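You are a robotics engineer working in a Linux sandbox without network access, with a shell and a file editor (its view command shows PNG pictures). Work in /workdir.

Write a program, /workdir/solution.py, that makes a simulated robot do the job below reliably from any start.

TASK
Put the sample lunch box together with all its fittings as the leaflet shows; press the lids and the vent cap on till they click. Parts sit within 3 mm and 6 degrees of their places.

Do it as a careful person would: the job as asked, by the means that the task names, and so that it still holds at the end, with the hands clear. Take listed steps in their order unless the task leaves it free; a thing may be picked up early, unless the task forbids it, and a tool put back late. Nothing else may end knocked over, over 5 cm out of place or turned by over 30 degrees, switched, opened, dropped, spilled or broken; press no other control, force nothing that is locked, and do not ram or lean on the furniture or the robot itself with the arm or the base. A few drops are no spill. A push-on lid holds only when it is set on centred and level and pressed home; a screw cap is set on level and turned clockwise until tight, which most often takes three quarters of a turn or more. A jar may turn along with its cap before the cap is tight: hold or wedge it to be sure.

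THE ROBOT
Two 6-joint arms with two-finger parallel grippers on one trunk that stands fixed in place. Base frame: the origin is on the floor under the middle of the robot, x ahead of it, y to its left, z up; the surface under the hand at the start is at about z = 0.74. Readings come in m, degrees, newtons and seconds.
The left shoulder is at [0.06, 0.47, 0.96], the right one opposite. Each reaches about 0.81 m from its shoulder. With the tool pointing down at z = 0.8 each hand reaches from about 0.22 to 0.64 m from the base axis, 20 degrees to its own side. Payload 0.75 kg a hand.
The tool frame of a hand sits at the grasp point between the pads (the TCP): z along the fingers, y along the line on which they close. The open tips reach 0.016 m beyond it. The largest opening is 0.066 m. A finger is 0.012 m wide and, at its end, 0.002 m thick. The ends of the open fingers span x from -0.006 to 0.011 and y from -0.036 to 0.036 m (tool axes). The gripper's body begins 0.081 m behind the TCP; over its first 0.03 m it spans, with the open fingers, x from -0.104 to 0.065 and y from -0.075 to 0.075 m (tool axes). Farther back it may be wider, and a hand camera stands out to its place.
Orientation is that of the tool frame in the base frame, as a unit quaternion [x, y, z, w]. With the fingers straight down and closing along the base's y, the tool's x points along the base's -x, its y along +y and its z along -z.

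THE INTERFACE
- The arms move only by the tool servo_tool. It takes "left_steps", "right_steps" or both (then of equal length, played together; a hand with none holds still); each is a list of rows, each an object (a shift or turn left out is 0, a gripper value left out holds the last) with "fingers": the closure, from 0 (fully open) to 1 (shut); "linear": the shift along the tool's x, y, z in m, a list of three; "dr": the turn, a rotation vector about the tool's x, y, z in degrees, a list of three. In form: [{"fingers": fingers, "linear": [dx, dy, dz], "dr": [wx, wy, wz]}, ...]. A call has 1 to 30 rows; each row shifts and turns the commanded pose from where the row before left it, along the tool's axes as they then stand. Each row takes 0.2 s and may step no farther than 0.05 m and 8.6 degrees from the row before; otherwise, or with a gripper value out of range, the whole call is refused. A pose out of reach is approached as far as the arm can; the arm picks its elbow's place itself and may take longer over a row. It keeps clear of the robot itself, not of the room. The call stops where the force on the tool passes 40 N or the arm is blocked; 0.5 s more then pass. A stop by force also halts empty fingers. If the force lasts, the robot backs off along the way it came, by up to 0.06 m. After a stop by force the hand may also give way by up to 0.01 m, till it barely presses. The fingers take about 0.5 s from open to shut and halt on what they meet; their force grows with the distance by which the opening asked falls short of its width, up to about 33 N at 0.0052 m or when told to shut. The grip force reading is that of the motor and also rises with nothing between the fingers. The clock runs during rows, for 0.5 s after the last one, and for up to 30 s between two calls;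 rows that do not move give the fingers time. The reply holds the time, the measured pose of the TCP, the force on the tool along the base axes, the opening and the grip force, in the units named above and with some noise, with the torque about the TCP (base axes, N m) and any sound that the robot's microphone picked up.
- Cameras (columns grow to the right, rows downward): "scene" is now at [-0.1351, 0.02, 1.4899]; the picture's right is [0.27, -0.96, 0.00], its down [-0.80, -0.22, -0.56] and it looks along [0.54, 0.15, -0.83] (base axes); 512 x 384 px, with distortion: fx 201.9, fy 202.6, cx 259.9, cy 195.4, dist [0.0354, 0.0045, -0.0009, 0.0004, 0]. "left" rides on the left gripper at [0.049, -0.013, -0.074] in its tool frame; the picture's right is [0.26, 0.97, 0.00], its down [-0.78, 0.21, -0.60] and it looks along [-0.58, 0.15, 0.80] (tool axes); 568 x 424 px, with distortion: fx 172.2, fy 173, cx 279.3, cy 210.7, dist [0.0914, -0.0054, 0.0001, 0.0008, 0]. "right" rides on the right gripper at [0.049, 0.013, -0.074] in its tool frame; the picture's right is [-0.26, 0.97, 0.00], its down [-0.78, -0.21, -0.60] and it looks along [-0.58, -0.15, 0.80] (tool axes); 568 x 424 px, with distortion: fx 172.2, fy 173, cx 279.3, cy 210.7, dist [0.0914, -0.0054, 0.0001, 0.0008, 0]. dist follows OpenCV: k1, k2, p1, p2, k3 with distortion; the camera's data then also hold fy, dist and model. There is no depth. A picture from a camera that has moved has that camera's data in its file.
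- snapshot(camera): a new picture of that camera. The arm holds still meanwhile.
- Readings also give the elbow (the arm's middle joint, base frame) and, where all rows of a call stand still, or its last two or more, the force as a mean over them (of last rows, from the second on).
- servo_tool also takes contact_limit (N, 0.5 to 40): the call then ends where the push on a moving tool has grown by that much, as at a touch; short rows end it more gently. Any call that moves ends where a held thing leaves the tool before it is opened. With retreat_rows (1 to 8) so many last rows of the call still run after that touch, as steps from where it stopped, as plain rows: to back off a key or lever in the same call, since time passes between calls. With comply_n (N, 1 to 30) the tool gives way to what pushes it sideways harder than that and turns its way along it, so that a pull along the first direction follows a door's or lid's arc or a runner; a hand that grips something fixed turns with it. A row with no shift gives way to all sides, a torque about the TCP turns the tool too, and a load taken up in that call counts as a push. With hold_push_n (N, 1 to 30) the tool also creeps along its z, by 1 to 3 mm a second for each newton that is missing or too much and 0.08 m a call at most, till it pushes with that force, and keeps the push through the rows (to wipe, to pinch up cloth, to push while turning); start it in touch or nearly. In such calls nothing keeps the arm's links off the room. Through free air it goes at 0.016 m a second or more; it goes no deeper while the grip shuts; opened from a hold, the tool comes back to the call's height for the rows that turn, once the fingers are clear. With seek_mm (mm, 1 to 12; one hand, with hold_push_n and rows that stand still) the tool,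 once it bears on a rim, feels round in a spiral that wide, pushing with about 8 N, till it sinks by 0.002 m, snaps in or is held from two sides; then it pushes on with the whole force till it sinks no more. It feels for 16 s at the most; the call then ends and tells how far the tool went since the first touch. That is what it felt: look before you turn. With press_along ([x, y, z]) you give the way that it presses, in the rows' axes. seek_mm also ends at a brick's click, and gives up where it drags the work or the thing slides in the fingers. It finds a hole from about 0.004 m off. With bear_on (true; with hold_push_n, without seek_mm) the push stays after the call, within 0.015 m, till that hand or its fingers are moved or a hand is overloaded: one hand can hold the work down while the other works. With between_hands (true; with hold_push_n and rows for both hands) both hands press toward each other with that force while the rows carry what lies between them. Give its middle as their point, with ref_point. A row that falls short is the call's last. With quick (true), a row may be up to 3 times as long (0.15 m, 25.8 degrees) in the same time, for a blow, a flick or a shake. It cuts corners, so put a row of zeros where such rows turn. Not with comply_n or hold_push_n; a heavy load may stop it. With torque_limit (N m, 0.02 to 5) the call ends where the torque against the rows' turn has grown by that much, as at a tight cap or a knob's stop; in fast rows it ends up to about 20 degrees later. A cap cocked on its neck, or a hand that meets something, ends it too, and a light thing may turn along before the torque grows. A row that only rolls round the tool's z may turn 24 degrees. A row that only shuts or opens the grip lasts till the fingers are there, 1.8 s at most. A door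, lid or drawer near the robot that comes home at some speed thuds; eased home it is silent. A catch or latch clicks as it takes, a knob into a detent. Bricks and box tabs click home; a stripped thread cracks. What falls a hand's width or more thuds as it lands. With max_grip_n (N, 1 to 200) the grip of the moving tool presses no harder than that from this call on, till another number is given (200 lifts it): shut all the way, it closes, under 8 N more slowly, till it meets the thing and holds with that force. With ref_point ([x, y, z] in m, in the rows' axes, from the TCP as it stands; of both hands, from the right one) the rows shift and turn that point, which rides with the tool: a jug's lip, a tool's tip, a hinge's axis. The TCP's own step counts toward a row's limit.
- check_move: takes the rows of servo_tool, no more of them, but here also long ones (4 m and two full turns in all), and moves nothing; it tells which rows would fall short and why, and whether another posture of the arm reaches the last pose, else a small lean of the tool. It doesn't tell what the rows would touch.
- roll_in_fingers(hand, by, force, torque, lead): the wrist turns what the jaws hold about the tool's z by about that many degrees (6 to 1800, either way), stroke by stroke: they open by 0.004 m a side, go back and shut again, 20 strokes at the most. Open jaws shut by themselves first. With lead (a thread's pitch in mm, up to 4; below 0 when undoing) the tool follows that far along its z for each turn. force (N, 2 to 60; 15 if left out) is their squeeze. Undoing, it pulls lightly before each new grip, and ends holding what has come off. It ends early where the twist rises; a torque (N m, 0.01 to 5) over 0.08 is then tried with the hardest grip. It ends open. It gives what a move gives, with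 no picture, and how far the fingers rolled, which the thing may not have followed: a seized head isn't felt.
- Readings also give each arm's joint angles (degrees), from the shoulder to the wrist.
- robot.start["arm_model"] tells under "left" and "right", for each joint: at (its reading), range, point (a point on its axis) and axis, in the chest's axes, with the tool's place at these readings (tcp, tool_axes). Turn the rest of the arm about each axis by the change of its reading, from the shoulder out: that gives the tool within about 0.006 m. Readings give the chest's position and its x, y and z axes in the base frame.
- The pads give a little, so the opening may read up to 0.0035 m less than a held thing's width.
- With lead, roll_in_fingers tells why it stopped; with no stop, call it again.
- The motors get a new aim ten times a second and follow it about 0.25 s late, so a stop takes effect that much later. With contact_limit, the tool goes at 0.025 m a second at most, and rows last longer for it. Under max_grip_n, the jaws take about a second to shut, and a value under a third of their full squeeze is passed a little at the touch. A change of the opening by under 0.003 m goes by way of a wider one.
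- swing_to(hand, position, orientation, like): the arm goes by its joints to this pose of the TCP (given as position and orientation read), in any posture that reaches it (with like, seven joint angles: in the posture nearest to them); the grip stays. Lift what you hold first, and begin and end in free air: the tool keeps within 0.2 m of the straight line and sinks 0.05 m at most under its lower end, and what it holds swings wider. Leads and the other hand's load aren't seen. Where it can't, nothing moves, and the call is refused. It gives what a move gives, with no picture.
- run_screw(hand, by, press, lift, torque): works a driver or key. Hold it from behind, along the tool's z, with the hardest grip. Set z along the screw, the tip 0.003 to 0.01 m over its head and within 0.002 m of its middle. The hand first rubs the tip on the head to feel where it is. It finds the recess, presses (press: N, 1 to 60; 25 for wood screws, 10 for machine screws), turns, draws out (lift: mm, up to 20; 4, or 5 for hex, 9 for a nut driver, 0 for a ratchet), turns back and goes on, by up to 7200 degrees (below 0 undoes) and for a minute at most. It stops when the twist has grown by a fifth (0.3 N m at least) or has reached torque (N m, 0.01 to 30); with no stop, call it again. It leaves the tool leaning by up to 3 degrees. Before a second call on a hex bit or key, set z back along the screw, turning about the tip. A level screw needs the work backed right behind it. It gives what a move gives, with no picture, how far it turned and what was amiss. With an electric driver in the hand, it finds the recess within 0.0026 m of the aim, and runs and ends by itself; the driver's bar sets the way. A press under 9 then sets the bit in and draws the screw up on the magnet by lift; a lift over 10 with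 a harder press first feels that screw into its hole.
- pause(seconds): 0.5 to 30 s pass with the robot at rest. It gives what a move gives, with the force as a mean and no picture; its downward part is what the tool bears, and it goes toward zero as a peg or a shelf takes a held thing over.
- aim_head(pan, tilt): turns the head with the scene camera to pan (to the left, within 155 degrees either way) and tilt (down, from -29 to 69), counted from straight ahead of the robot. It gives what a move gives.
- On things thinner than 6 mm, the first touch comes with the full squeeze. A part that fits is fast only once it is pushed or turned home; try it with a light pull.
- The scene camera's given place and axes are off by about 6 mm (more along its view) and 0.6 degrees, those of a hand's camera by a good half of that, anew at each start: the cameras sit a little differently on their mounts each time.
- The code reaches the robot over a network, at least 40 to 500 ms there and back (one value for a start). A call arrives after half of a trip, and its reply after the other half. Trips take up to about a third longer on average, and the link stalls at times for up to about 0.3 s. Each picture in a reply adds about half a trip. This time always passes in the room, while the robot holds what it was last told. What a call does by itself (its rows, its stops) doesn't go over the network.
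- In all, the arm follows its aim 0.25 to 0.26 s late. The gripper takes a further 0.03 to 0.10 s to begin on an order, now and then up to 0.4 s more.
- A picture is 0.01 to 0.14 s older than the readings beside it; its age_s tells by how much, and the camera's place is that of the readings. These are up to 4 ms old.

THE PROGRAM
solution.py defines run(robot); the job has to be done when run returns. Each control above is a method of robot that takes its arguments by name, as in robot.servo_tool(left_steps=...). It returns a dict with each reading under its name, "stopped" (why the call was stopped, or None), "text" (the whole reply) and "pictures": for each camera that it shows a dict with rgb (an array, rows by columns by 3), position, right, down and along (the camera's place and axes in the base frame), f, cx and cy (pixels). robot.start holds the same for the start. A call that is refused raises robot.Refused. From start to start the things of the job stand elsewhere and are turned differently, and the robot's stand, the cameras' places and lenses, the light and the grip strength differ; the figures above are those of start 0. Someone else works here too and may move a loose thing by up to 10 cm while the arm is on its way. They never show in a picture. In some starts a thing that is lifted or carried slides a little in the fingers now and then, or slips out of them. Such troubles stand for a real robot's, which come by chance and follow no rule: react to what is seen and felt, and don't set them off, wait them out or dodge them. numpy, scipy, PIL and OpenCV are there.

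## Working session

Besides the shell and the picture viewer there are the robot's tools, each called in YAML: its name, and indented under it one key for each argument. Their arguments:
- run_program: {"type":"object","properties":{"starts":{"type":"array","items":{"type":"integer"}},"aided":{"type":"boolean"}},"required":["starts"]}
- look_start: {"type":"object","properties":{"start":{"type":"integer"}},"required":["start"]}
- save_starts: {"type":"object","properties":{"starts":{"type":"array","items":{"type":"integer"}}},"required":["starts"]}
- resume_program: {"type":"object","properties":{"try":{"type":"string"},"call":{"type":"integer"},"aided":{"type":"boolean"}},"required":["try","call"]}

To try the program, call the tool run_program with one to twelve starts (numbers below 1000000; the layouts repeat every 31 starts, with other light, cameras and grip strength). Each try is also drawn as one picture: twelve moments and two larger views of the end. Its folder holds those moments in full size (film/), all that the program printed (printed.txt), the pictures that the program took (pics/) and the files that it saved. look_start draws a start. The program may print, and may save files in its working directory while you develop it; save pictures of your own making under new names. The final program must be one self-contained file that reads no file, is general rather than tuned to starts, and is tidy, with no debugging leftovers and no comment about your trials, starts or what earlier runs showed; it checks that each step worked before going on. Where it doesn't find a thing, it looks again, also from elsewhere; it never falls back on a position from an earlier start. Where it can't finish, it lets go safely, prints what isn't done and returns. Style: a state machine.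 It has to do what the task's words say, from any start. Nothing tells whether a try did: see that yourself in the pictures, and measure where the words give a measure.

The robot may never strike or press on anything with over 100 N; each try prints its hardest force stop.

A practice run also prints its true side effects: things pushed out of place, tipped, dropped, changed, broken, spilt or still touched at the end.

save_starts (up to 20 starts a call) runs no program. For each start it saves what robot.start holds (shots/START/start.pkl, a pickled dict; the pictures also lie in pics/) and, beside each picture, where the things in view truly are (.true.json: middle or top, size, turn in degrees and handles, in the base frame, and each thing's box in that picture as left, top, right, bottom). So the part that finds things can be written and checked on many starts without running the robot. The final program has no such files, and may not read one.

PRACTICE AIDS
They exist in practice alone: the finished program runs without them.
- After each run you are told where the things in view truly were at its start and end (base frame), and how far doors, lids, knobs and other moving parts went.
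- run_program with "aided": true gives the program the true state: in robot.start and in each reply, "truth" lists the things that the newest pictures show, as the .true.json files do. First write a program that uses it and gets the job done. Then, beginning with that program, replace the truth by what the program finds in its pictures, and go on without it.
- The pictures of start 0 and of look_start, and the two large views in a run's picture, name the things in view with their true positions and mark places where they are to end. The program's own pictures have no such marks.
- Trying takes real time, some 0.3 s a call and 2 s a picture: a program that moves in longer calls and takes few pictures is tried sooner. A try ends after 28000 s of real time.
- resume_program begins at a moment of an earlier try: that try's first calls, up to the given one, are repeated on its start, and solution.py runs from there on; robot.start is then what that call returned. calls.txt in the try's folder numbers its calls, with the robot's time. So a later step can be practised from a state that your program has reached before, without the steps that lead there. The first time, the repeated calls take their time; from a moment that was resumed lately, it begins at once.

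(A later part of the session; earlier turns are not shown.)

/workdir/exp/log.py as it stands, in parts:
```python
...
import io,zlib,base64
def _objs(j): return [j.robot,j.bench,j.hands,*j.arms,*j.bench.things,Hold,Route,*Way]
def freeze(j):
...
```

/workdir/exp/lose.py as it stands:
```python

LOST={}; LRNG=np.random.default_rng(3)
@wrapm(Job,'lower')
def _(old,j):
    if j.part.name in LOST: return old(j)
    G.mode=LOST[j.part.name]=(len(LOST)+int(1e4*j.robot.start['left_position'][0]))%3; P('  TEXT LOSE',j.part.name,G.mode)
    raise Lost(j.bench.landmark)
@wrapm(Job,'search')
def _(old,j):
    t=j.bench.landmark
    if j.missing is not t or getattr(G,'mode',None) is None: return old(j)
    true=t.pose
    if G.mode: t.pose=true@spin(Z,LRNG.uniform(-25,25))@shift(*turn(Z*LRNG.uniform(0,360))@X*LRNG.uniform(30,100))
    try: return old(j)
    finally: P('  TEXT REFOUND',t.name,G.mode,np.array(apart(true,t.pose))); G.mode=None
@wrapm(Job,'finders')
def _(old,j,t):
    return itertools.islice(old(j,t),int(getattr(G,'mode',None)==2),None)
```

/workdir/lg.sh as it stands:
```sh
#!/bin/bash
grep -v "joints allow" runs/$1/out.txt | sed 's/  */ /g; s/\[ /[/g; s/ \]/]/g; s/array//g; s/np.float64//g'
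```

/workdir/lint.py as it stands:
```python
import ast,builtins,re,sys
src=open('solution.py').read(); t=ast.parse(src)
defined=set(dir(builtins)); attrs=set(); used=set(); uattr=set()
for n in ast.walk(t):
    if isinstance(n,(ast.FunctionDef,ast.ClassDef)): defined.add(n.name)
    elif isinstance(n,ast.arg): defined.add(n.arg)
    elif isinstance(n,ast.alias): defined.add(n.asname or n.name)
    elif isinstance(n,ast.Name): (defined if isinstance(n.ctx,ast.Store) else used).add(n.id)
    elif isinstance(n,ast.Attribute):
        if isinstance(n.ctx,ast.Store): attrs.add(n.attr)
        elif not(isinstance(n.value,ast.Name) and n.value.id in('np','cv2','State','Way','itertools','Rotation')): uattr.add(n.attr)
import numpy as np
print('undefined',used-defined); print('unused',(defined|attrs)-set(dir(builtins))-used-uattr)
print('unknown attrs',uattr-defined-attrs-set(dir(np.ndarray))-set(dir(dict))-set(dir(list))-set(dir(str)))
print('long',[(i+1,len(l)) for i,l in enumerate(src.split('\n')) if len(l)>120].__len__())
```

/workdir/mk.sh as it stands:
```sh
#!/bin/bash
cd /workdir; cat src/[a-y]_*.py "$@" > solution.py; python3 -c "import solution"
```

run_program:
  starts: [191,194,198,201]
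  aided: true

```text
start 191: the program ran to its end; ended at 241 s after 107 calls; force stops 0; side effects: lunch long is still touched; lunch long does not stay where it was left; picture: runs/043_start191/film.png
truly, at the start (base frame, m): sample lunch box middle [0.476, -0.032, 0.771], turned -90.0 degrees; grooved divider middle [0.522, 0.133, 0.744], turned -38.0 degrees; short divider middle [0.321, 0.167, 0.762], turned -99.0 degrees; orange sauce pot middle [0.333, -0.183, 0.754], turned 81.0 degrees; purple sauce pot middle [0.316, -0.323, 0.754], turned 36.0 degrees; cutlery rest middle [0.6, 0.243, 0.744], turned 174.0 degrees; thick spoon middle [0.332, -0.018, 0.746], turned -90.0 degrees; thick fork middle [0.378, -0.059, 0.746], turned -96.0 degrees; orange pot lid middle [0.51, -0.188, 0.746], turned -165.0 degrees; purple pot lid middle [0.413, -0.185, 0.746], turned -7.0 degrees; lunch box lid middle [0.638, -0.119, 0.757], turned -87.0 degrees; vent cap middle [0.368, -0.237, 0.748], turned -156.0 degrees; two numeral middle [0.385, -0.367, 0.78], turned -90.0 degrees; yuan sign middle [0.465, -0.367, 0.78], turned -90.0 degrees; seven numeral middle [0.385, -0.423, 0.78], turned -90.0 degrees; divider holder middle [0.343, 0.164, 0.748], turned -99.0 degrees
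truly, at the end (base frame, m): sample lunch box middle [0.476, -0.032, 0.771], turned -90.0 degrees; grooved divider middle [0.474, -0.038, 0.806], turned 22.0 degrees; short divider middle [0.321, 0.167, 0.762], turned -99.0 degrees; orange sauce pot middle [0.333, -0.183, 0.754], turned 81.0 degrees; purple sauce pot middle [0.316, -0.323, 0.754], turned 36.0 degrees; cutlery rest middle [0.6, 0.243, 0.744], turned 174.0 degrees; thick spoon middle [0.332, -0.018, 0.746], turned -90.0 degrees; thick fork middle [0.378, -0.059, 0.746], turned -96.0 degrees; orange pot lid middle [0.51, -0.188, 0.746], turned -165.0 degrees; purple pot lid middle [0.413, -0.185, 0.746], turned -7.0 degrees; lunch box lid middle [0.638, -0.119, 0.757], turned -87.0 degrees; vent cap middle [0.368, -0.237, 0.748], turned -156.0 degrees; divider holder middle [0.343, 0.164, 0.748], turned -99.0 degrees; lantern roof middle [0.405, 0.56, 0.775], turned -90.0 degrees; yellow pane middle [0.531, 0.505, 0.811], turned -90.0 degrees; lunch box leaflet middle [0.829, -0.04, 0.873], turned -90.0 degrees
CRASH

start 194: the program ran to its end; ended at 280 s after 109 calls; force stops 0; side effects: lunch long is still touched; lunch long does not stay where it was left; picture: runs/043_start194/film.png
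truly, at the start (base frame, m): sample lunch box middle [0.419, -0.008, 0.771], turned -91.0 degrees; grooved divider middle [0.303, 0.25, 0.744], turned 96.0 degrees; short divider middle [0.351, 0.193, 0.762], turned -90.0 degrees; orange sauce pot middle [0.272, -0.102, 0.754], turned 156.0 degrees; purple sauce pot middle [0.383, -0.173, 0.754], turned -152.0 degrees; cutlery rest middle [0.565, 0.231, 0.744], turned 174.0 degrees; thick spoon middle [0.251, 0.049, 0.746], turned -87.0 degrees; thick fork middle [0.319, 0.01, 0.746], turned -90.0 degrees; orange pot lid middle [0.265, -0.176, 0.746], turned -131.0 degrees; purple pot lid middle [0.537, -0.2, 0.746], turned 63.0 degrees; lunch box lid middle [0.591, -0.038, 0.757], turned -91.0 degrees; vent cap middle [0.246, -0.272, 0.748], turned 95.0 degrees; divider holder middle [0.373, 0.193, 0.748], turned -90.0 degrees; two numeral middle [0.335, -0.317, 0.78], turned -90.0 degrees; yuan sign middle [0.415, -0.317, 0.78], turned -90.0 degrees; seven numeral middle [0.335, -0.373, 0.78], turned -90.0 degrees
truly, at the end (base frame, m): sample lunch box middle [0.419, -0.008, 0.771], turned -91.0 degrees; grooved divider middle [0.417, -0.012, 0.807], turned 20.0 degrees; short divider middle [0.351, 0.193, 0.762], turned -90.0 degrees; orange sauce pot middle [0.272, -0.102, 0.754], turned 156.0 degrees; purple sauce pot middle [0.383, -0.173, 0.754], turned -152.0 degrees; cutlery rest middle [0.565, 0.231, 0.744], turned 174.0 degrees; thick spoon middle [0.251, 0.049, 0.746], turned -87.0 degrees; thick fork middle [0.319, 0.01, 0.746], turned -90.0 degrees; orange pot lid middle [0.265, -0.176, 0.746], turned -131.0 degrees; purple pot lid middle [0.537, -0.2, 0.746], turned 63.0 degrees; lunch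 box lid middle [0.591, -0.038, 0.757], turned -91.0 degrees; vent cap middle [0.246, -0.272, 0.748], turned 95.0 degrees; divider holder middle [0.373, 0.193, 0.748], turned -90.0 degrees; yellow pane middle [0.482, 0.555, 0.811], turned -90.0 degrees; yuan sign middle [0.415, -0.317, 0.78], turned -90.0 degrees; yellow pane middle [0.523, 0.555, 0.811], turned -90.0 degrees
CRASH

start 198: the program ran to its end; ended at 258 s after 107 calls; force stops 0; side effects: lunch long is still touched; lunch long does not stay where it was left; picture: runs/043_start198/film.png
truly, at the start (base frame, m): sample lunch box middle [0.469, 0.002, 0.771], turned -93.0 degrees; grooved divider middle [0.555, 0.143, 0.744], turned 5.0 degrees; short divider middle [0.345, 0.214, 0.762], turned -75.0 degrees; orange sauce pot middle [0.541, -0.146, 0.754], turned 89.0 degrees; purple sauce pot middle [0.339, -0.211, 0.754], turned -165.0 degrees; cutlery rest middle [0.537, 0.292, 0.744], turned 58.0 degrees; thick spoon middle [0.306, 0.05, 0.746], turned -97.0 degrees; thick fork middle [0.363, 0.005, 0.746], turned -90.0 degrees; orange pot lid middle [0.63, -0.229, 0.746], turned 109.0 degrees; purple pot lid middle [0.321, -0.116, 0.746], turned -131.0 degrees; lunch box lid middle [0.62, 0.01, 0.757], turned -90.0 degrees; vent cap middle [0.465, -0.161, 0.748], turned -44.0 degrees; two numeral middle [0.385, -0.317, 0.78], turned -90.0 degrees; seven numeral middle [0.385, -0.373, 0.78], turned -90.0 degrees; yuan sign middle [0.465, -0.317, 0.78], turned -90.0 degrees; nine numeral middle [0.465, -0.373, 0.78], turned -90.0 degrees
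truly, at the end (base frame, m): sample lunch box middle [0.469, 0.002, 0.771], turned -93.0 degrees; grooved divider middle [0.467, -0.004, 0.803], turned 18.0 degrees; short divider middle [0.345, 0.214, 0.762], turned -75.0 degrees; orange sauce pot middle [0.541, -0.146, 0.754], turned 89.0 degrees; purple sauce pot middle [0.339, -0.211, 0.754], turned -165.0 degrees; cutlery rest middle [0.537, 0.292, 0.744], turned 58.0 degrees; thick spoon middle [0.306, 0.05, 0.746], turned -97.0 degrees; thick fork middle [0.363, 0.005, 0.746], turned -90.0 degrees; orange pot lid middle [0.63, -0.229, 0.746], turned 109.0 degrees; purple pot lid middle [0.321, -0.116, 0.746], turned -131.0 degrees; lunch box lid middle [0.62, 0.01, 0.757], turned -90.0 degrees; vent cap middle [0.465, -0.161, 0.748], turned -44.0 degrees; divider holder middle [0.367, 0.22, 0.748], turned -75.0 degrees; yuan sign middle [0.465, -0.317, 0.78], turned -90.0 degrees; yellow pane middle [0.531, 0.555, 0.811], turned -90.0 degrees; two numeral middle [0.385, -0.317, 0.78], turned -90.0 degrees
CRASH

start 201: the program ran to its end; ended at 85 s after 46 calls; force stops 0; side effects: none; picture: runs/043_start201/film.png
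truly, at the start (base frame, m): sample lunch box middle [0.41, -0.006, 0.771], turned -88.0 degrees; grooved divider middle [0.401, 0.169, 0.744], turned 83.0 degrees; short divider middle [0.261, 0.187, 0.762], turned -89.0 degrees; orange sauce pot middle [0.296, -0.111, 0.754], turned -62.0 degrees; purple sauce pot middle [0.305, -0.199, 0.754], turned -138.0 degrees; cutlery rest middle [0.545, 0.162, 0.744], turned 2.0 degrees; thick spoon middle [0.445, -0.193, 0.746], turned -10.0 degrees; thick fork middle [0.459, 0.28, 0.746], turned 156.0 degrees; orange pot lid middle [0.292, -0.039, 0.746], turned 159.0 degrees; purple pot lid middle [0.561, -0.197, 0.746], turned -134.0 degrees; lunch box lid middle [0.583, 0.01, 0.757], turned -91.0 degrees; vent cap middle [0.232, -0.216, 0.748], turned 145.0 degrees; divider holder middle [0.283, 0.187, 0.748], turned -89.0 degrees; two numeral middle [0.335, -0.317, 0.78], turned -90.0 degrees; yuan sign middle [0.415, -0.317, 0.78], turned -90.0 degrees; seven numeral middle [0.335, -0.373, 0.78], turned -90.0 degrees
truly, at the end (base frame, m): sample lunch box middle [0.387, -0.025, 0.771], turned -88.0 degrees; grooved divider middle [0.401, 0.169, 0.744], turned 83.0 degrees; short divider middle [0.261, 0.187, 0.762], turned -89.0 degrees; orange sauce pot middle [0.296, -0.111, 0.754], turned -62.0 degrees; purple sauce pot middle [0.305, -0.199, 0.754], turned -138.0 degrees; cutlery rest middle [0.545, 0.162, 0.744], turned 2.0 degrees; thick spoon middle [0.445, -0.193, 0.746], turned -10.0 degrees; thick fork middle [0.459, 0.28, 0.746], turned 156.0 degrees; orange pot lid middle [0.292, -0.039, 0.746], turned 159.0 degrees; purple pot lid middle [0.561, -0.197, 0.746], turned -134.0 degrees; lunch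 box lid middle [0.583, 0.01, 0.757], turned -91.0 degrees; vent cap middle [0.232, -0.216, 0.748], turned 145.0 degrees; divider holder middle [0.283, 0.187, 0.748], turned -89.0 degrees; seven numeral middle [0.335, -0.373, 0.78], turned -90.0 degrees; nine numeral middle [0.415, -0.373, 0.78], turned -90.0 degrees; numeral rail middle [0.3, -0.56, 0.758], turned -90.0 degrees
CRASH
```

```bash
cd /workdir && for s in 191 194 198 201; do echo "== $s"; tail -7 runs/043_start$s/out.txt | cut -c1-170; done; head -5 runs/043_start201/out.txt
```

```text
== 191
                                   ~~~~~~^^^
  File "solution.py", line 2345, in freeze
    b=io.BytesIO(); Pk(b).dump(({**j.__dict__,'trouble':None},j.bench.__dict__,[{k:v for k,v in a.__dict__.items() if k!='linkage'} for a in j.arms],[a.linkage.__dict__ f
                    ~~~~~~~~~~^^^^^^^^^^^^^^^^^^^^^^^^^^^^^^^^^^^^^^^^^^^^^^^^^^^^^^^^^^^^^^^^^^^^^^^^^^^^^^^^^^^^^^^^^^^^^^^^^^^^^^^^^^^^^^^^^^^^^^^^^^^^^^^^^^^^^^^^^^^^
_pickle.PicklingError: Can't pickle <enum 'State'>: import of module '<run_path>' failed

241 cpu 88.34
== 194
                                   ~~~~~~^^^
  File "solution.py", line 2345, in freeze
    b=io.BytesIO(); Pk(b).dump(({**j.__dict__,'trouble':None},j.bench.__dict__,[{k:v for k,v in a.__dict__.items() if k!='linkage'} for a in j.arms],[a.linkage.__dict__ f
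                    ~~~~~~~~~~^^^^^^^^^^^^^^^^^^^^^^^^^^^^^^^^^^^^^^^^^^^^^^^^^^^^^^^^^^^^^^^^^^^^^^^^^^^^^^^^^^^^^^^^^^^^^^^^^^^^^^^^^^^^^^^^^^^^^^^^^^^^^^^^^^^^^^^^^^^^
_pickle.PicklingError: Can't pickle <enum 'State'>: import of module '<run_path>' failed

280 cpu 82.22
== 198
                                   ~~~~~~^^^
  File "solution.py", line 2345, in freeze
    b=io.BytesIO(); Pk(b).dump(({**j.__dict__,'trouble':None},j.bench.__dict__,[{k:v for k,v in a.__dict__.items() if k!='linkage'} for a in j.arms],[a.linkage.__dict__ f
                    ~~~~~~~~~~^^^^^^^^^^^^^^^^^^^^^^^^^^^^^^^^^^^^^^^^^^^^^^^^^^^^^^^^^^^^^^^^^^^^^^^^^^^^^^^^^^^^^^^^^^^^^^^^^^^^^^^^^^^^^^^^^^^^^^^^^^^^^^^^^^^^^^^^^^^^
_pickle.PicklingError: Can't pickle <enum 'State'>: import of module '<run_path>' failed

257 cpu 86.32
== 201
                                   ~~~~~~^^^
  File "solution.py", line 2345, in freeze
    b=io.BytesIO(); Pk(b).dump(({**j.__dict__,'trouble':None},j.bench.__dict__,[{k:v for k,v in a.__dict__.items() if k!='linkage'} for a in j.arms],[a.linkage.__dict__ f
                    ~~~~~~~~~~^^^^^^^^^^^^^^^^^^^^^^^^^^^^^^^^^^^^^^^^^^^^^^^^^^^^^^^^^^^^^^^^^^^^^^^^^^^^^^^^^^^^^^^^^^^^^^^^^^^^^^^^^^^^^^^^^^^^^^^^^^^^^^^^^^^^^^^^^^^^
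_pickle.PicklingError: Can't pickle <enum 'State'>: import of module '<run_path>' failed

85 cpu 24.96
0 CALIBRATE
85 Traceback (most recent call last):
  File "solution.py", line 2360, in run
    try: j.run()
         ~~~~~^^
```

```bash
cd /workdir && sed -i "s/Hold,Route,\*Way\]/Hold,Route,*Way,*State]/" exp/log.py fd.py && grep -c "\*State" exp/log.py fd.py && ./mk.sh exp/common.py exp/lose.py exp/log.py
```

```text
exp/log.py:1
fd.py:1
```

run_program:
  starts: [191,194,198,201]
  aided: true

```text
start 191: the program ran to its end; ended at 1335 s after 749 calls; force stops 0; side effects: none; picture: runs/044_start191/film.png
truly, at the start (base frame, m): sample lunch box middle [0.476, -0.032, 0.771], turned -90.0 degrees; grooved divider middle [0.522, 0.133, 0.744], turned -38.0 degrees; short divider middle [0.321, 0.167, 0.762], turned -99.0 degrees; orange sauce pot middle [0.333, -0.183, 0.754], turned 81.0 degrees; purple sauce pot middle [0.316, -0.323, 0.754], turned 36.0 degrees; cutlery rest middle [0.6, 0.243, 0.744], turned 174.0 degrees; thick spoon middle [0.332, -0.018, 0.746], turned -90.0 degrees; thick fork middle [0.378, -0.059, 0.746], turned -96.0 degrees; orange pot lid middle [0.51, -0.188, 0.746], turned -165.0 degrees; purple pot lid middle [0.413, -0.185, 0.746], turned -7.0 degrees; lunch box lid middle [0.638, -0.119, 0.757], turned -87.0 degrees; vent cap middle [0.368, -0.237, 0.748], turned -156.0 degrees; two numeral middle [0.385, -0.367, 0.78], turned -90.0 degrees; yuan sign middle [0.465, -0.367, 0.78], turned -90.0 degrees; seven numeral middle [0.385, -0.423, 0.78], turned -90.0 degrees; divider holder middle [0.343, 0.164, 0.748], turned -99.0 degrees
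truly, at the end (base frame, m): sample lunch box middle [0.474, -0.043, 0.771], turned -91.0 degrees; grooved divider middle [0.474, -0.048, 0.761], turned -1.0 degrees; cutlery rest middle [0.474, -0.042, 0.783], turned 89.0 degrees; thick spoon middle [0.461, -0.042, 0.789], turned -91.0 degrees; thick fork middle [0.487, -0.042, 0.789], turned -91.0 degrees; orange pot lid middle [0.445, -0.093, 0.77], turned -167.0 degrees; purple pot lid middle [0.503, -0.093, 0.77], turned -80.0 degrees; lunch box lid middle [0.474, -0.043, 0.813], turned -91.0 degrees; vent cap middle [0.474, -0.043, 0.83], turned 174.0 degrees; seven numeral middle [0.385, -0.423, 0.78], turned -90.0 degrees; two numeral middle [0.385, -0.367, 0.78], turned -90.0 degrees; nine numeral middle [0.465, -0.423, 0.78], turned -90.0 degrees; lantern roof middle [0.405, 0.56, 0.775], turned -90.0 degrees; yellow pane middle [0.531, 0.505, 0.811], turned -90.0 degrees; yuan sign middle [0.465, -0.367, 0.78], turned -90.0 degrees; red pane middle [0.528, 0.585, 0.811], turned -90.0 degrees
Setback: the box is not where it was.
Setback: the box is not where it was.
Setback: the box is not where it was.
Setback: the box is not where it was.
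Setback: the box is not where it was.
Setback: the box is not where it was.
Setback: the box is not where it was.
Setback: the box is not where it was.
Setback: the box is not to be found.
Setback: the box is not where it was.
Setback: the box is not where it was.
Setback: the box lid is not where it was.
Setback: the box lid is not to be found.
The lunch box is put together.

start 194: the program ran to its end; ended at 1564 s after 722 calls; force stops 0; side effects: none; picture: runs/044_start194/film.png
truly, at the start (base frame, m): sample lunch box middle [0.419, -0.008, 0.771], turned -91.0 degrees; grooved divider middle [0.303, 0.25, 0.744], turned 96.0 degrees; short divider middle [0.351, 0.193, 0.762], turned -90.0 degrees; orange sauce pot middle [0.272, -0.102, 0.754], turned 156.0 degrees; purple sauce pot middle [0.383, -0.173, 0.754], turned -152.0 degrees; cutlery rest middle [0.565, 0.231, 0.744], turned 174.0 degrees; thick spoon middle [0.251, 0.049, 0.746], turned -87.0 degrees; thick fork middle [0.319, 0.01, 0.746], turned -90.0 degrees; orange pot lid middle [0.265, -0.176, 0.746], turned -131.0 degrees; purple pot lid middle [0.537, -0.2, 0.746], turned 63.0 degrees; lunch box lid middle [0.591, -0.038, 0.757], turned -91.0 degrees; vent cap middle [0.246, -0.272, 0.748], turned 95.0 degrees; divider holder middle [0.373, 0.193, 0.748], turned -90.0 degrees; two numeral middle [0.335, -0.317, 0.78], turned -90.0 degrees; yuan sign middle [0.415, -0.317, 0.78], turned -90.0 degrees; seven numeral middle [0.335, -0.373, 0.78], turned -90.0 degrees
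truly, at the end (base frame, m): sample lunch box middle [0.424, -0.009, 0.771], turned -93.0 degrees; grooved divider middle [0.424, -0.015, 0.761], turned -3.0 degrees; cutlery rest middle [0.425, -0.008, 0.783], turned 87.0 degrees; thick spoon middle [0.41, -0.009, 0.789], turned -93.0 degrees; thick fork middle [0.439, -0.008, 0.789], turned -93.0 degrees; orange pot lid middle [0.393, -0.058, 0.77], turned -141.0 degrees; purple pot lid middle [0.452, -0.062, 0.77], turned 76.0 degrees; lunch box lid middle [0.424, -0.009, 0.813], turned 87.0 degrees; vent cap middle [0.424, -0.009, 0.83], turned 23.0 degrees; seven numeral middle [0.335, -0.373, 0.78], turned -90.0 degrees; yellow pane middle [0.482, 0.555, 0.811], turned -90.0 degrees; nine numeral middle [0.415, -0.373, 0.78], turned -90.0 degrees; numeral rail middle [0.3, -0.56, 0.758], turned -90.0 degrees; two numeral middle [0.335, -0.317, 0.78], turned -90.0 degrees; yellow pane middle [0.523, 0.555, 0.811], turned -90.0 degrees; lantern roof middle [0.355, 0.61, 0.775], turned -90.0 degrees
Setback: the box is not where it was.
Setback: the box is not where it was.
Setback: the box is not where it was.
Setback: the box is not where it was.
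Setback: the box is not where it was.
Setback: the purple pot lid is not where it was.
Setback: the box is not where it was.
Setback: the box is not where it was.
Setback: the box is not where it was.
Setback: the box is not where it was.
Setback: the box is not where it was.
Setback: the box lid doesn't go into its place.
Setback: the box lid is not where it was.
The lunch box is put together.

start 198: the program ran to its end; ended at 1640 s after 777 calls; force stops 0; side effects: none; picture: runs/044_start198/film.png
truly, at the start (base frame, m): sample lunch box middle [0.469, 0.002, 0.771], turned -93.0 degrees; grooved divider middle [0.555, 0.143, 0.744], turned 5.0 degrees; short divider middle [0.345, 0.214, 0.762], turned -75.0 degrees; orange sauce pot middle [0.541, -0.146, 0.754], turned 89.0 degrees; purple sauce pot middle [0.339, -0.211, 0.754], turned -165.0 degrees; cutlery rest middle [0.537, 0.292, 0.744], turned 58.0 degrees; thick spoon middle [0.306, 0.05, 0.746], turned -97.0 degrees; thick fork middle [0.363, 0.005, 0.746], turned -90.0 degrees; orange pot lid middle [0.63, -0.229, 0.746], turned 109.0 degrees; purple pot lid middle [0.321, -0.116, 0.746], turned -131.0 degrees; lunch box lid middle [0.62, 0.01, 0.757], turned -90.0 degrees; vent cap middle [0.465, -0.161, 0.748], turned -44.0 degrees; two numeral middle [0.385, -0.317, 0.78], turned -90.0 degrees; seven numeral middle [0.385, -0.373, 0.78], turned -90.0 degrees; yuan sign middle [0.465, -0.317, 0.78], turned -90.0 degrees; nine numeral middle [0.465, -0.373, 0.78], turned -90.0 degrees
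truly, at the end (base frame, m): sample lunch box middle [0.468, -0.001, 0.771], turned -92.0 degrees; grooved divider middle [0.468, -0.007, 0.761], turned -2.0 degrees; cutlery rest middle [0.469, 0.0, 0.783], turned -92.0 degrees; thick spoon middle [0.455, 0.0, 0.789], turned -92.0 degrees; thick fork middle [0.481, 0.0, 0.789], turned -92.0 degrees; orange pot lid middle [0.437, -0.051, 0.77], turned 87.0 degrees; purple pot lid middle [0.496, -0.053, 0.77], turned -85.0 degrees; lunch box lid middle [0.468, -0.001, 0.813], turned -92.0 degrees; vent cap middle [0.468, -0.001, 0.83], turned 4.0 degrees; seven numeral middle [0.385, -0.373, 0.78], turned -90.0 degrees; numeral rail middle [0.35, -0.56, 0.758], turned -90.0 degrees; nine numeral middle [0.465, -0.373, 0.78], turned -90.0 degrees; two numeral middle [0.385, -0.317, 0.78], turned -90.0 degrees; yellow pane middle [0.531, 0.555, 0.811], turned -90.0 degrees; lantern roof middle [0.405, 0.61, 0.775], turned -90.0 degrees; price stand base middle [0.475, -0.56, 0.751], turned -90.0 degrees
Setback: the grooved divider is not in the fingers.
Setback: the left arm was halted (stopped in row 1 (left hand): the held thing left the tool; the commanded pose is now the measured one).
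Setback: the box is not where it was.
Setback: the box is not where it was.
Setback: the box is not where it was.
Setback: the box is not where it was.
Setback: the box is not where it was.
Setback: the purple pot lid is not where it was.
Setback: the box is not where it was.
Setback: the box is not where it was.
Setback: the left arm was halted (stopped in row 20 (left hand): the held thing left the tool; the commanded pose is now the measured one).
Setback: the box is not where it was.
Setback: the box is not where it was.
Setback: the box is not where it was.
Setback: the box lid is not where it was.
The lunch box is put together.

start 201: the program ran to its end; ended at 1281 s after 667 calls; force stops 0; side effects: none; picture: runs/044_start201/film.png
truly, at the start (base frame, m): sample lunch box middle [0.41, -0.006, 0.771], turned -88.0 degrees; grooved divider middle [0.401, 0.169, 0.744], turned 83.0 degrees; short divider middle [0.261, 0.187, 0.762], turned -89.0 degrees; orange sauce pot middle [0.296, -0.111, 0.754], turned -62.0 degrees; purple sauce pot middle [0.305, -0.199, 0.754], turned -138.0 degrees; cutlery rest middle [0.545, 0.162, 0.744], turned 2.0 degrees; thick spoon middle [0.445, -0.193, 0.746], turned -10.0 degrees; thick fork middle [0.459, 0.28, 0.746], turned 156.0 degrees; orange pot lid middle [0.292, -0.039, 0.746], turned 159.0 degrees; purple pot lid middle [0.561, -0.197, 0.746], turned -134.0 degrees; lunch box lid middle [0.583, 0.01, 0.757], turned -91.0 degrees; vent cap middle [0.232, -0.216, 0.748], turned 145.0 degrees; divider holder middle [0.283, 0.187, 0.748], turned -89.0 degrees; two numeral middle [0.335, -0.317, 0.78], turned -90.0 degrees; yuan sign middle [0.415, -0.317, 0.78], turned -90.0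 degrees; seven numeral middle [0.335, -0.373, 0.78], turned -90.0 degrees
truly, at the end (base frame, m): sample lunch box middle [0.411, -0.013, 0.771], turned -88.0 degrees; grooved divider middle [0.412, -0.019, 0.761], turned 2.0 degrees; cutlery rest middle [0.411, -0.013, 0.783], turned -88.0 degrees; thick spoon middle [0.397, -0.014, 0.789], turned -88.0 degrees; thick fork middle [0.425, -0.014, 0.789], turned -89.0 degrees; orange pot lid middle [0.383, -0.065, 0.77], turned -15.0 degrees; purple pot lid middle [0.441, -0.064, 0.77], turned 172.0 degrees; lunch box lid middle [0.411, -0.013, 0.813], turned -88.0 degrees; vent cap middle [0.411, -0.013, 0.83], turned 26.0 degrees; seven numeral middle [0.335, -0.373, 0.78], turned -90.0 degrees; yellow pane middle [0.481, 0.555, 0.811], turned -90.0 degrees; nine numeral middle [0.415, -0.373, 0.78], turned -90.0 degrees; numeral rail middle [0.3, -0.56, 0.758], turned -90.0 degrees; two numeral middle [0.335, -0.317, 0.78], turned -90.0 degrees; yellow pane middle [0.523, 0.555, 0.811], turned -90.0 degrees; lantern roof middle [0.355, 0.61, 0.775], turned -90.0 degrees
Setback: the box is not where it was.
Setback: the box is not where it was.
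Setback: the box is not where it was.
Setback: the box is not where it was.
Setback: the box is not where it was.
Setback: the box is not where it was.
Setback: the box is not where it was.
Setback: the box is not where it was.
Setback: the box is not where it was.
Setback: the box is not where it was.
Setback: the box lid is not where it was.
The lunch box is put together.
```

```bash
cd /workdir && for s in 191 194 198 201; do echo "== $s"; ./lg.sh 044_start$s | grep "REFOUND\|thud\|leant" | sed 's/TEXT REFOUND //' | tr '\n' ';'; echo; done; ./lg.sh 044_start191 | grep -B6 -A6 "to be found" | grep -v "line dz" | cut -c1-130; echo; ./lg.sh 044_start198 | grep -B14 -A8 "not in the fingers" | cut -c1-140; echo ...; ./lg.sh 044_start198 | grep -B5 -A6 "row 20" | cut -c1-140
```

```text
== 191
251 box 1 [0.7 0.2];353 box 2 [5.3 0.];448 box 0 [0.4 0.5];523 box 1 [0.6 0.4];611 box 2 [1.9 0.3];687 box 0 [1.3 0.5];777 box 1 [1.6 0.3];867 box 2 [75.4 22.8];969 box 0 [1.2 0.2];1194 box 1 [0.8 0.4];1286 box lid 2 [52. 23.7];
== 194
293 box 0 [1.2 0.4];401 box 1 [0.9 0.5];515 box 2 [0.3 0.1];600 box 0 [0.6 0.1];680 box 1 [1.3 0.3];850 box 2 [0.4 0.2];948 box 0 [1.4 0.1];1039 box 1 [1. 0.4];1145 box 2 [0.4 0.1];1260 box 0 [1.4 0.3];1523 box lid 1 [2. 180.];
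== 198
379 box 2 [4.5 0.2];475 box 0 [0.8 0.5];557 box 1 [1.2 0.3];658 box 2 [3.1 0.1];738 box 0 [1.4 0.4];864 box 1 [1.4 0.2];979 box 2 [2.6 0.5];1169 box 0 [0.5 0.1];1261 box 1 [1.2 0.3];1476 box 2 [3. 0.7];1602 box lid 0 [1.1 179.8];
== 201
258 box 1 [1.3 0.2];361 box 2 [2.1 0.2];441 box 0 [0.8 0.1];516 box 1 [0.9 0.2];612 box 2 [4.5 0.2];712 box 0 [1.6 0.3];808 box 1 [0.8 0.1];910 box 2 [5.6 0.3];1006 box 0 [1. 0.2];1153 box 1 [0.5 0.2];1250 box lid 2 [23.4 180.];
836 TEXT LOSE spoon 2
836 RECOVER !! the box is not where it was
837 CHOOSE
837 SEARCH spoon
867 TEXT REFOUND box 2 [75.4 22.8]
867 RECOVER !! the box is not to be found
867 CHOOSE
867 SEARCH spoon
897 CHOOSE
897 BRING
912 fit#116 spoon tight 0.74 96 d [0. 1.3 0.7 0.1 -0.2 0.1] err [2.3 -4.3 0.3] tilt 1
912 fit#116 spoon loose 0.79 98 d [0.1 0.8 1.9 1.6 -0.2 -0.1] err [2.4 -4.8 1.5] tilt 1
--
1254 TEXT LOSE vent cap 2
1254 RECOVER !! the box lid is not where it was
1254 CHOOSE
1254 SEARCH vent cap
1286 find#159 box lid [70. 39.]
1286 TEXT REFOUND box lid 2 [52. 23.7]
1286 RECOVER !! the box lid is not to be found
1286 CHOOSE
1286 SEARCH vent cap
1299 find#161 box lid [125. 77. 49.] err [1.7 -6.1 -0.7] up [-0. -0. 1.] tilt 0
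1299 CHOOSE
1299 BRING
1313 fit#162 vent cap tight 0.78 32 d [-0.4 -1.2 -0.2 0.1 0.1 0.] err [2.3 -5. 0.3] tilt 0

132 CHOOSE
132 INSPECT
180 find#21 grooved divider [165. 158. 150. 148.] err [2.4 3.3 0.5] up [0. 1. 0.] tilt 90
180 PLAN grooved divider
180 route HAND_OVER left 81.20 open 45 at [40. 3.9 17.5] tilt 15.10
180 APPROACH
206 fit#22 grooved divider 0.78 139 d [0.5 0.1 -0.7 0.7 -0.1 0.1] err [2.8 3.4 -0.2] tilt 90
206 PICK
208 line dz -56 miss [-0. -1.1 1.8] w 66.0
208 fit#23 grooved divider 0.77 147 d [0.4 -0.2 0.1 0.2 0. -0.] err [3.2 3.2 -0.1] tilt 90
210 grip 45.00 -> 44.90 0.00
212 line dz -16 miss [0.2 1.5 0.2] w 44.9
215 grip 0.00 -> 33.70 22.80
217 line dz 70 miss [-0.8 -0.4 -1.1] w 0.0
217 RECOVER !! the grooved divider is not in the fingers
219 TEXT stopped in row 1 (left hand): the held thing left the tool; the commanded pose is now the measured one
219 RECOVER !! the left arm was halted (stopped in row 1 (left hand): the held thing left the tool; the commanded pose is now the measured o
220 line dz 6 miss [1.2 -1.1 0.2] w 0.0
220 CHOOSE
220 SEARCH grooved divider
234 find#26 grooved divider [165. 163. 156. 153.] err [1.9 3.7 0.9] up [0. 1. 0.] tilt 90
234 INSPECT
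271 find#28 grooved divider [156. 140. 137. 136.] err [1.6 3. 0.3] up [-0. 1. 0.] tilt 90
...
944 CHOOSE
944 SEARCH cutlery rest
979 TEXT REFOUND box 2 [2.6 0.5]
979 CHOOSE
979 BRING
992 TEXT stopped in row 20 (left hand): the held thing left the tool; the commanded pose is now the measured one
992 RECOVER !! the left arm was halted (stopped in row 20 (left hand): the held thing left the tool; the commanded pose is now the measured 
994 grip 66.00 -> 66.00 0.00
994 CHOOSE
994 SEARCH cutlery rest
1014 find#112 cutlery rest [144. 80. 62. 47.] err [1.8 3.8 0.9] up [0.2 0. 1.] tilt 10
1014 INSPECT
1054 find#115 cutlery rest [128. 106. 65. 50.] err [2. 3.9 0.7] up [0.2 0. 1.] tilt 10
```

```bash
cd /workdir && ./mk.sh && python3 lint.py | grep -v unknown && cp solution.py old/solution_045.py && cp -r src old/src_045 && diff old/solution_041.py solution.py | grep -c '^[<>]' && wc -l solution.py && cat ev.py inside.py
```

```text
undefined {'trouble'}
unused {'recover', '_', 'inspect', 'check', 'review', 'choose', 'release', 'approach', 'finish', 'press', 'calibrate'}
long 0
70
2236 solution.py
import sys,numpy as np
# start, box x y yaw, grooved x y, rest x y, spoon x y, fork x y, orange lid x y, purple lid x y
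N=[(5.5,0),(0,0),(0,-13.6),(0,13.6),(51,-29),(51,29)]
for l in sys.stdin:
    v=list(map(float,l.split())); a=np.radians(v[3]); R=np.array([[np.cos(a),np.sin(a)],[-np.sin(a),np.cos(a)]])
    p=(np.reshape(v[4:],(-1,2))-v[1:3])@R.T; e=np.linalg.norm(p-N,axis=1); r=np.linalg.norm(p[2:4]-p[1]-N[2:4],axis=1)
    print(int(v[0]),e.round(1),'cutlery from rest',r.round(1))
# inside.py run_start:x,y ... : the last picture in which the short divider shows well in the box
import sys,glob,json,cv2,numpy as np
ims=[]
for a in sys.argv[1:]:
    r,xy=a.split(':'); c=np.r_[np.array(xy.split(','),float)/1000,.775]; C=[]
    u,v=np.meshgrid(np.linspace(.125,-.125,340),np.linspace(.095,-.095,258)); P=c+np.stack([v,u,0*u],-1)
    for f in sorted(glob.glob(f'runs/{r}/pics/*t.json'),key=lambda f:int(f.split('/')[-1].split('_')[0])):
        j=json.load(open(f)); q=(P-j['position'])@np.array([j['right'],j['down'],j['along']]).T
        if q[...,2].min()<.01: continue
        x=q[...,:2]/q[...,2:]; r2=(x**2).sum(-1,keepdims=True); d=j.get('dist',[0,0]); x=x*(1+d[0]*r2+d[1]*r2**2)*j.get('f',j.get('fx'))+(j['cx'],j['cy'])
        im=cv2.remap(cv2.imread(f[:-4]+'png'),x.astype(np.float32),None,cv2.INTER_CUBIC); h=cv2.cvtColor(im,cv2.COLOR_BGR2HSV)[80:180,40:180]
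        n=((abs(h[...,0].astype(int)-24)<7)&(h[...,1]>110)&(h[...,2]>40)).sum()
        w=((h[...,1]<40)&(h[...,2]>130)).mean()
        if n>350 and w<.15: C.append((f,im))
    f,im=C[-1]; cv2.putText(im,r[-3:]+' '+f.split('/')[-1][:-5],(3,14),0,.5,(0,255,0)); ims.append(im)
while len(ims)%4: ims.append(ims[0]*0)
cv2.imwrite('v/a.png',np.vstack([np.hstack(ims[i:i+4]) for i in range(0,len(ims),4)]))
```

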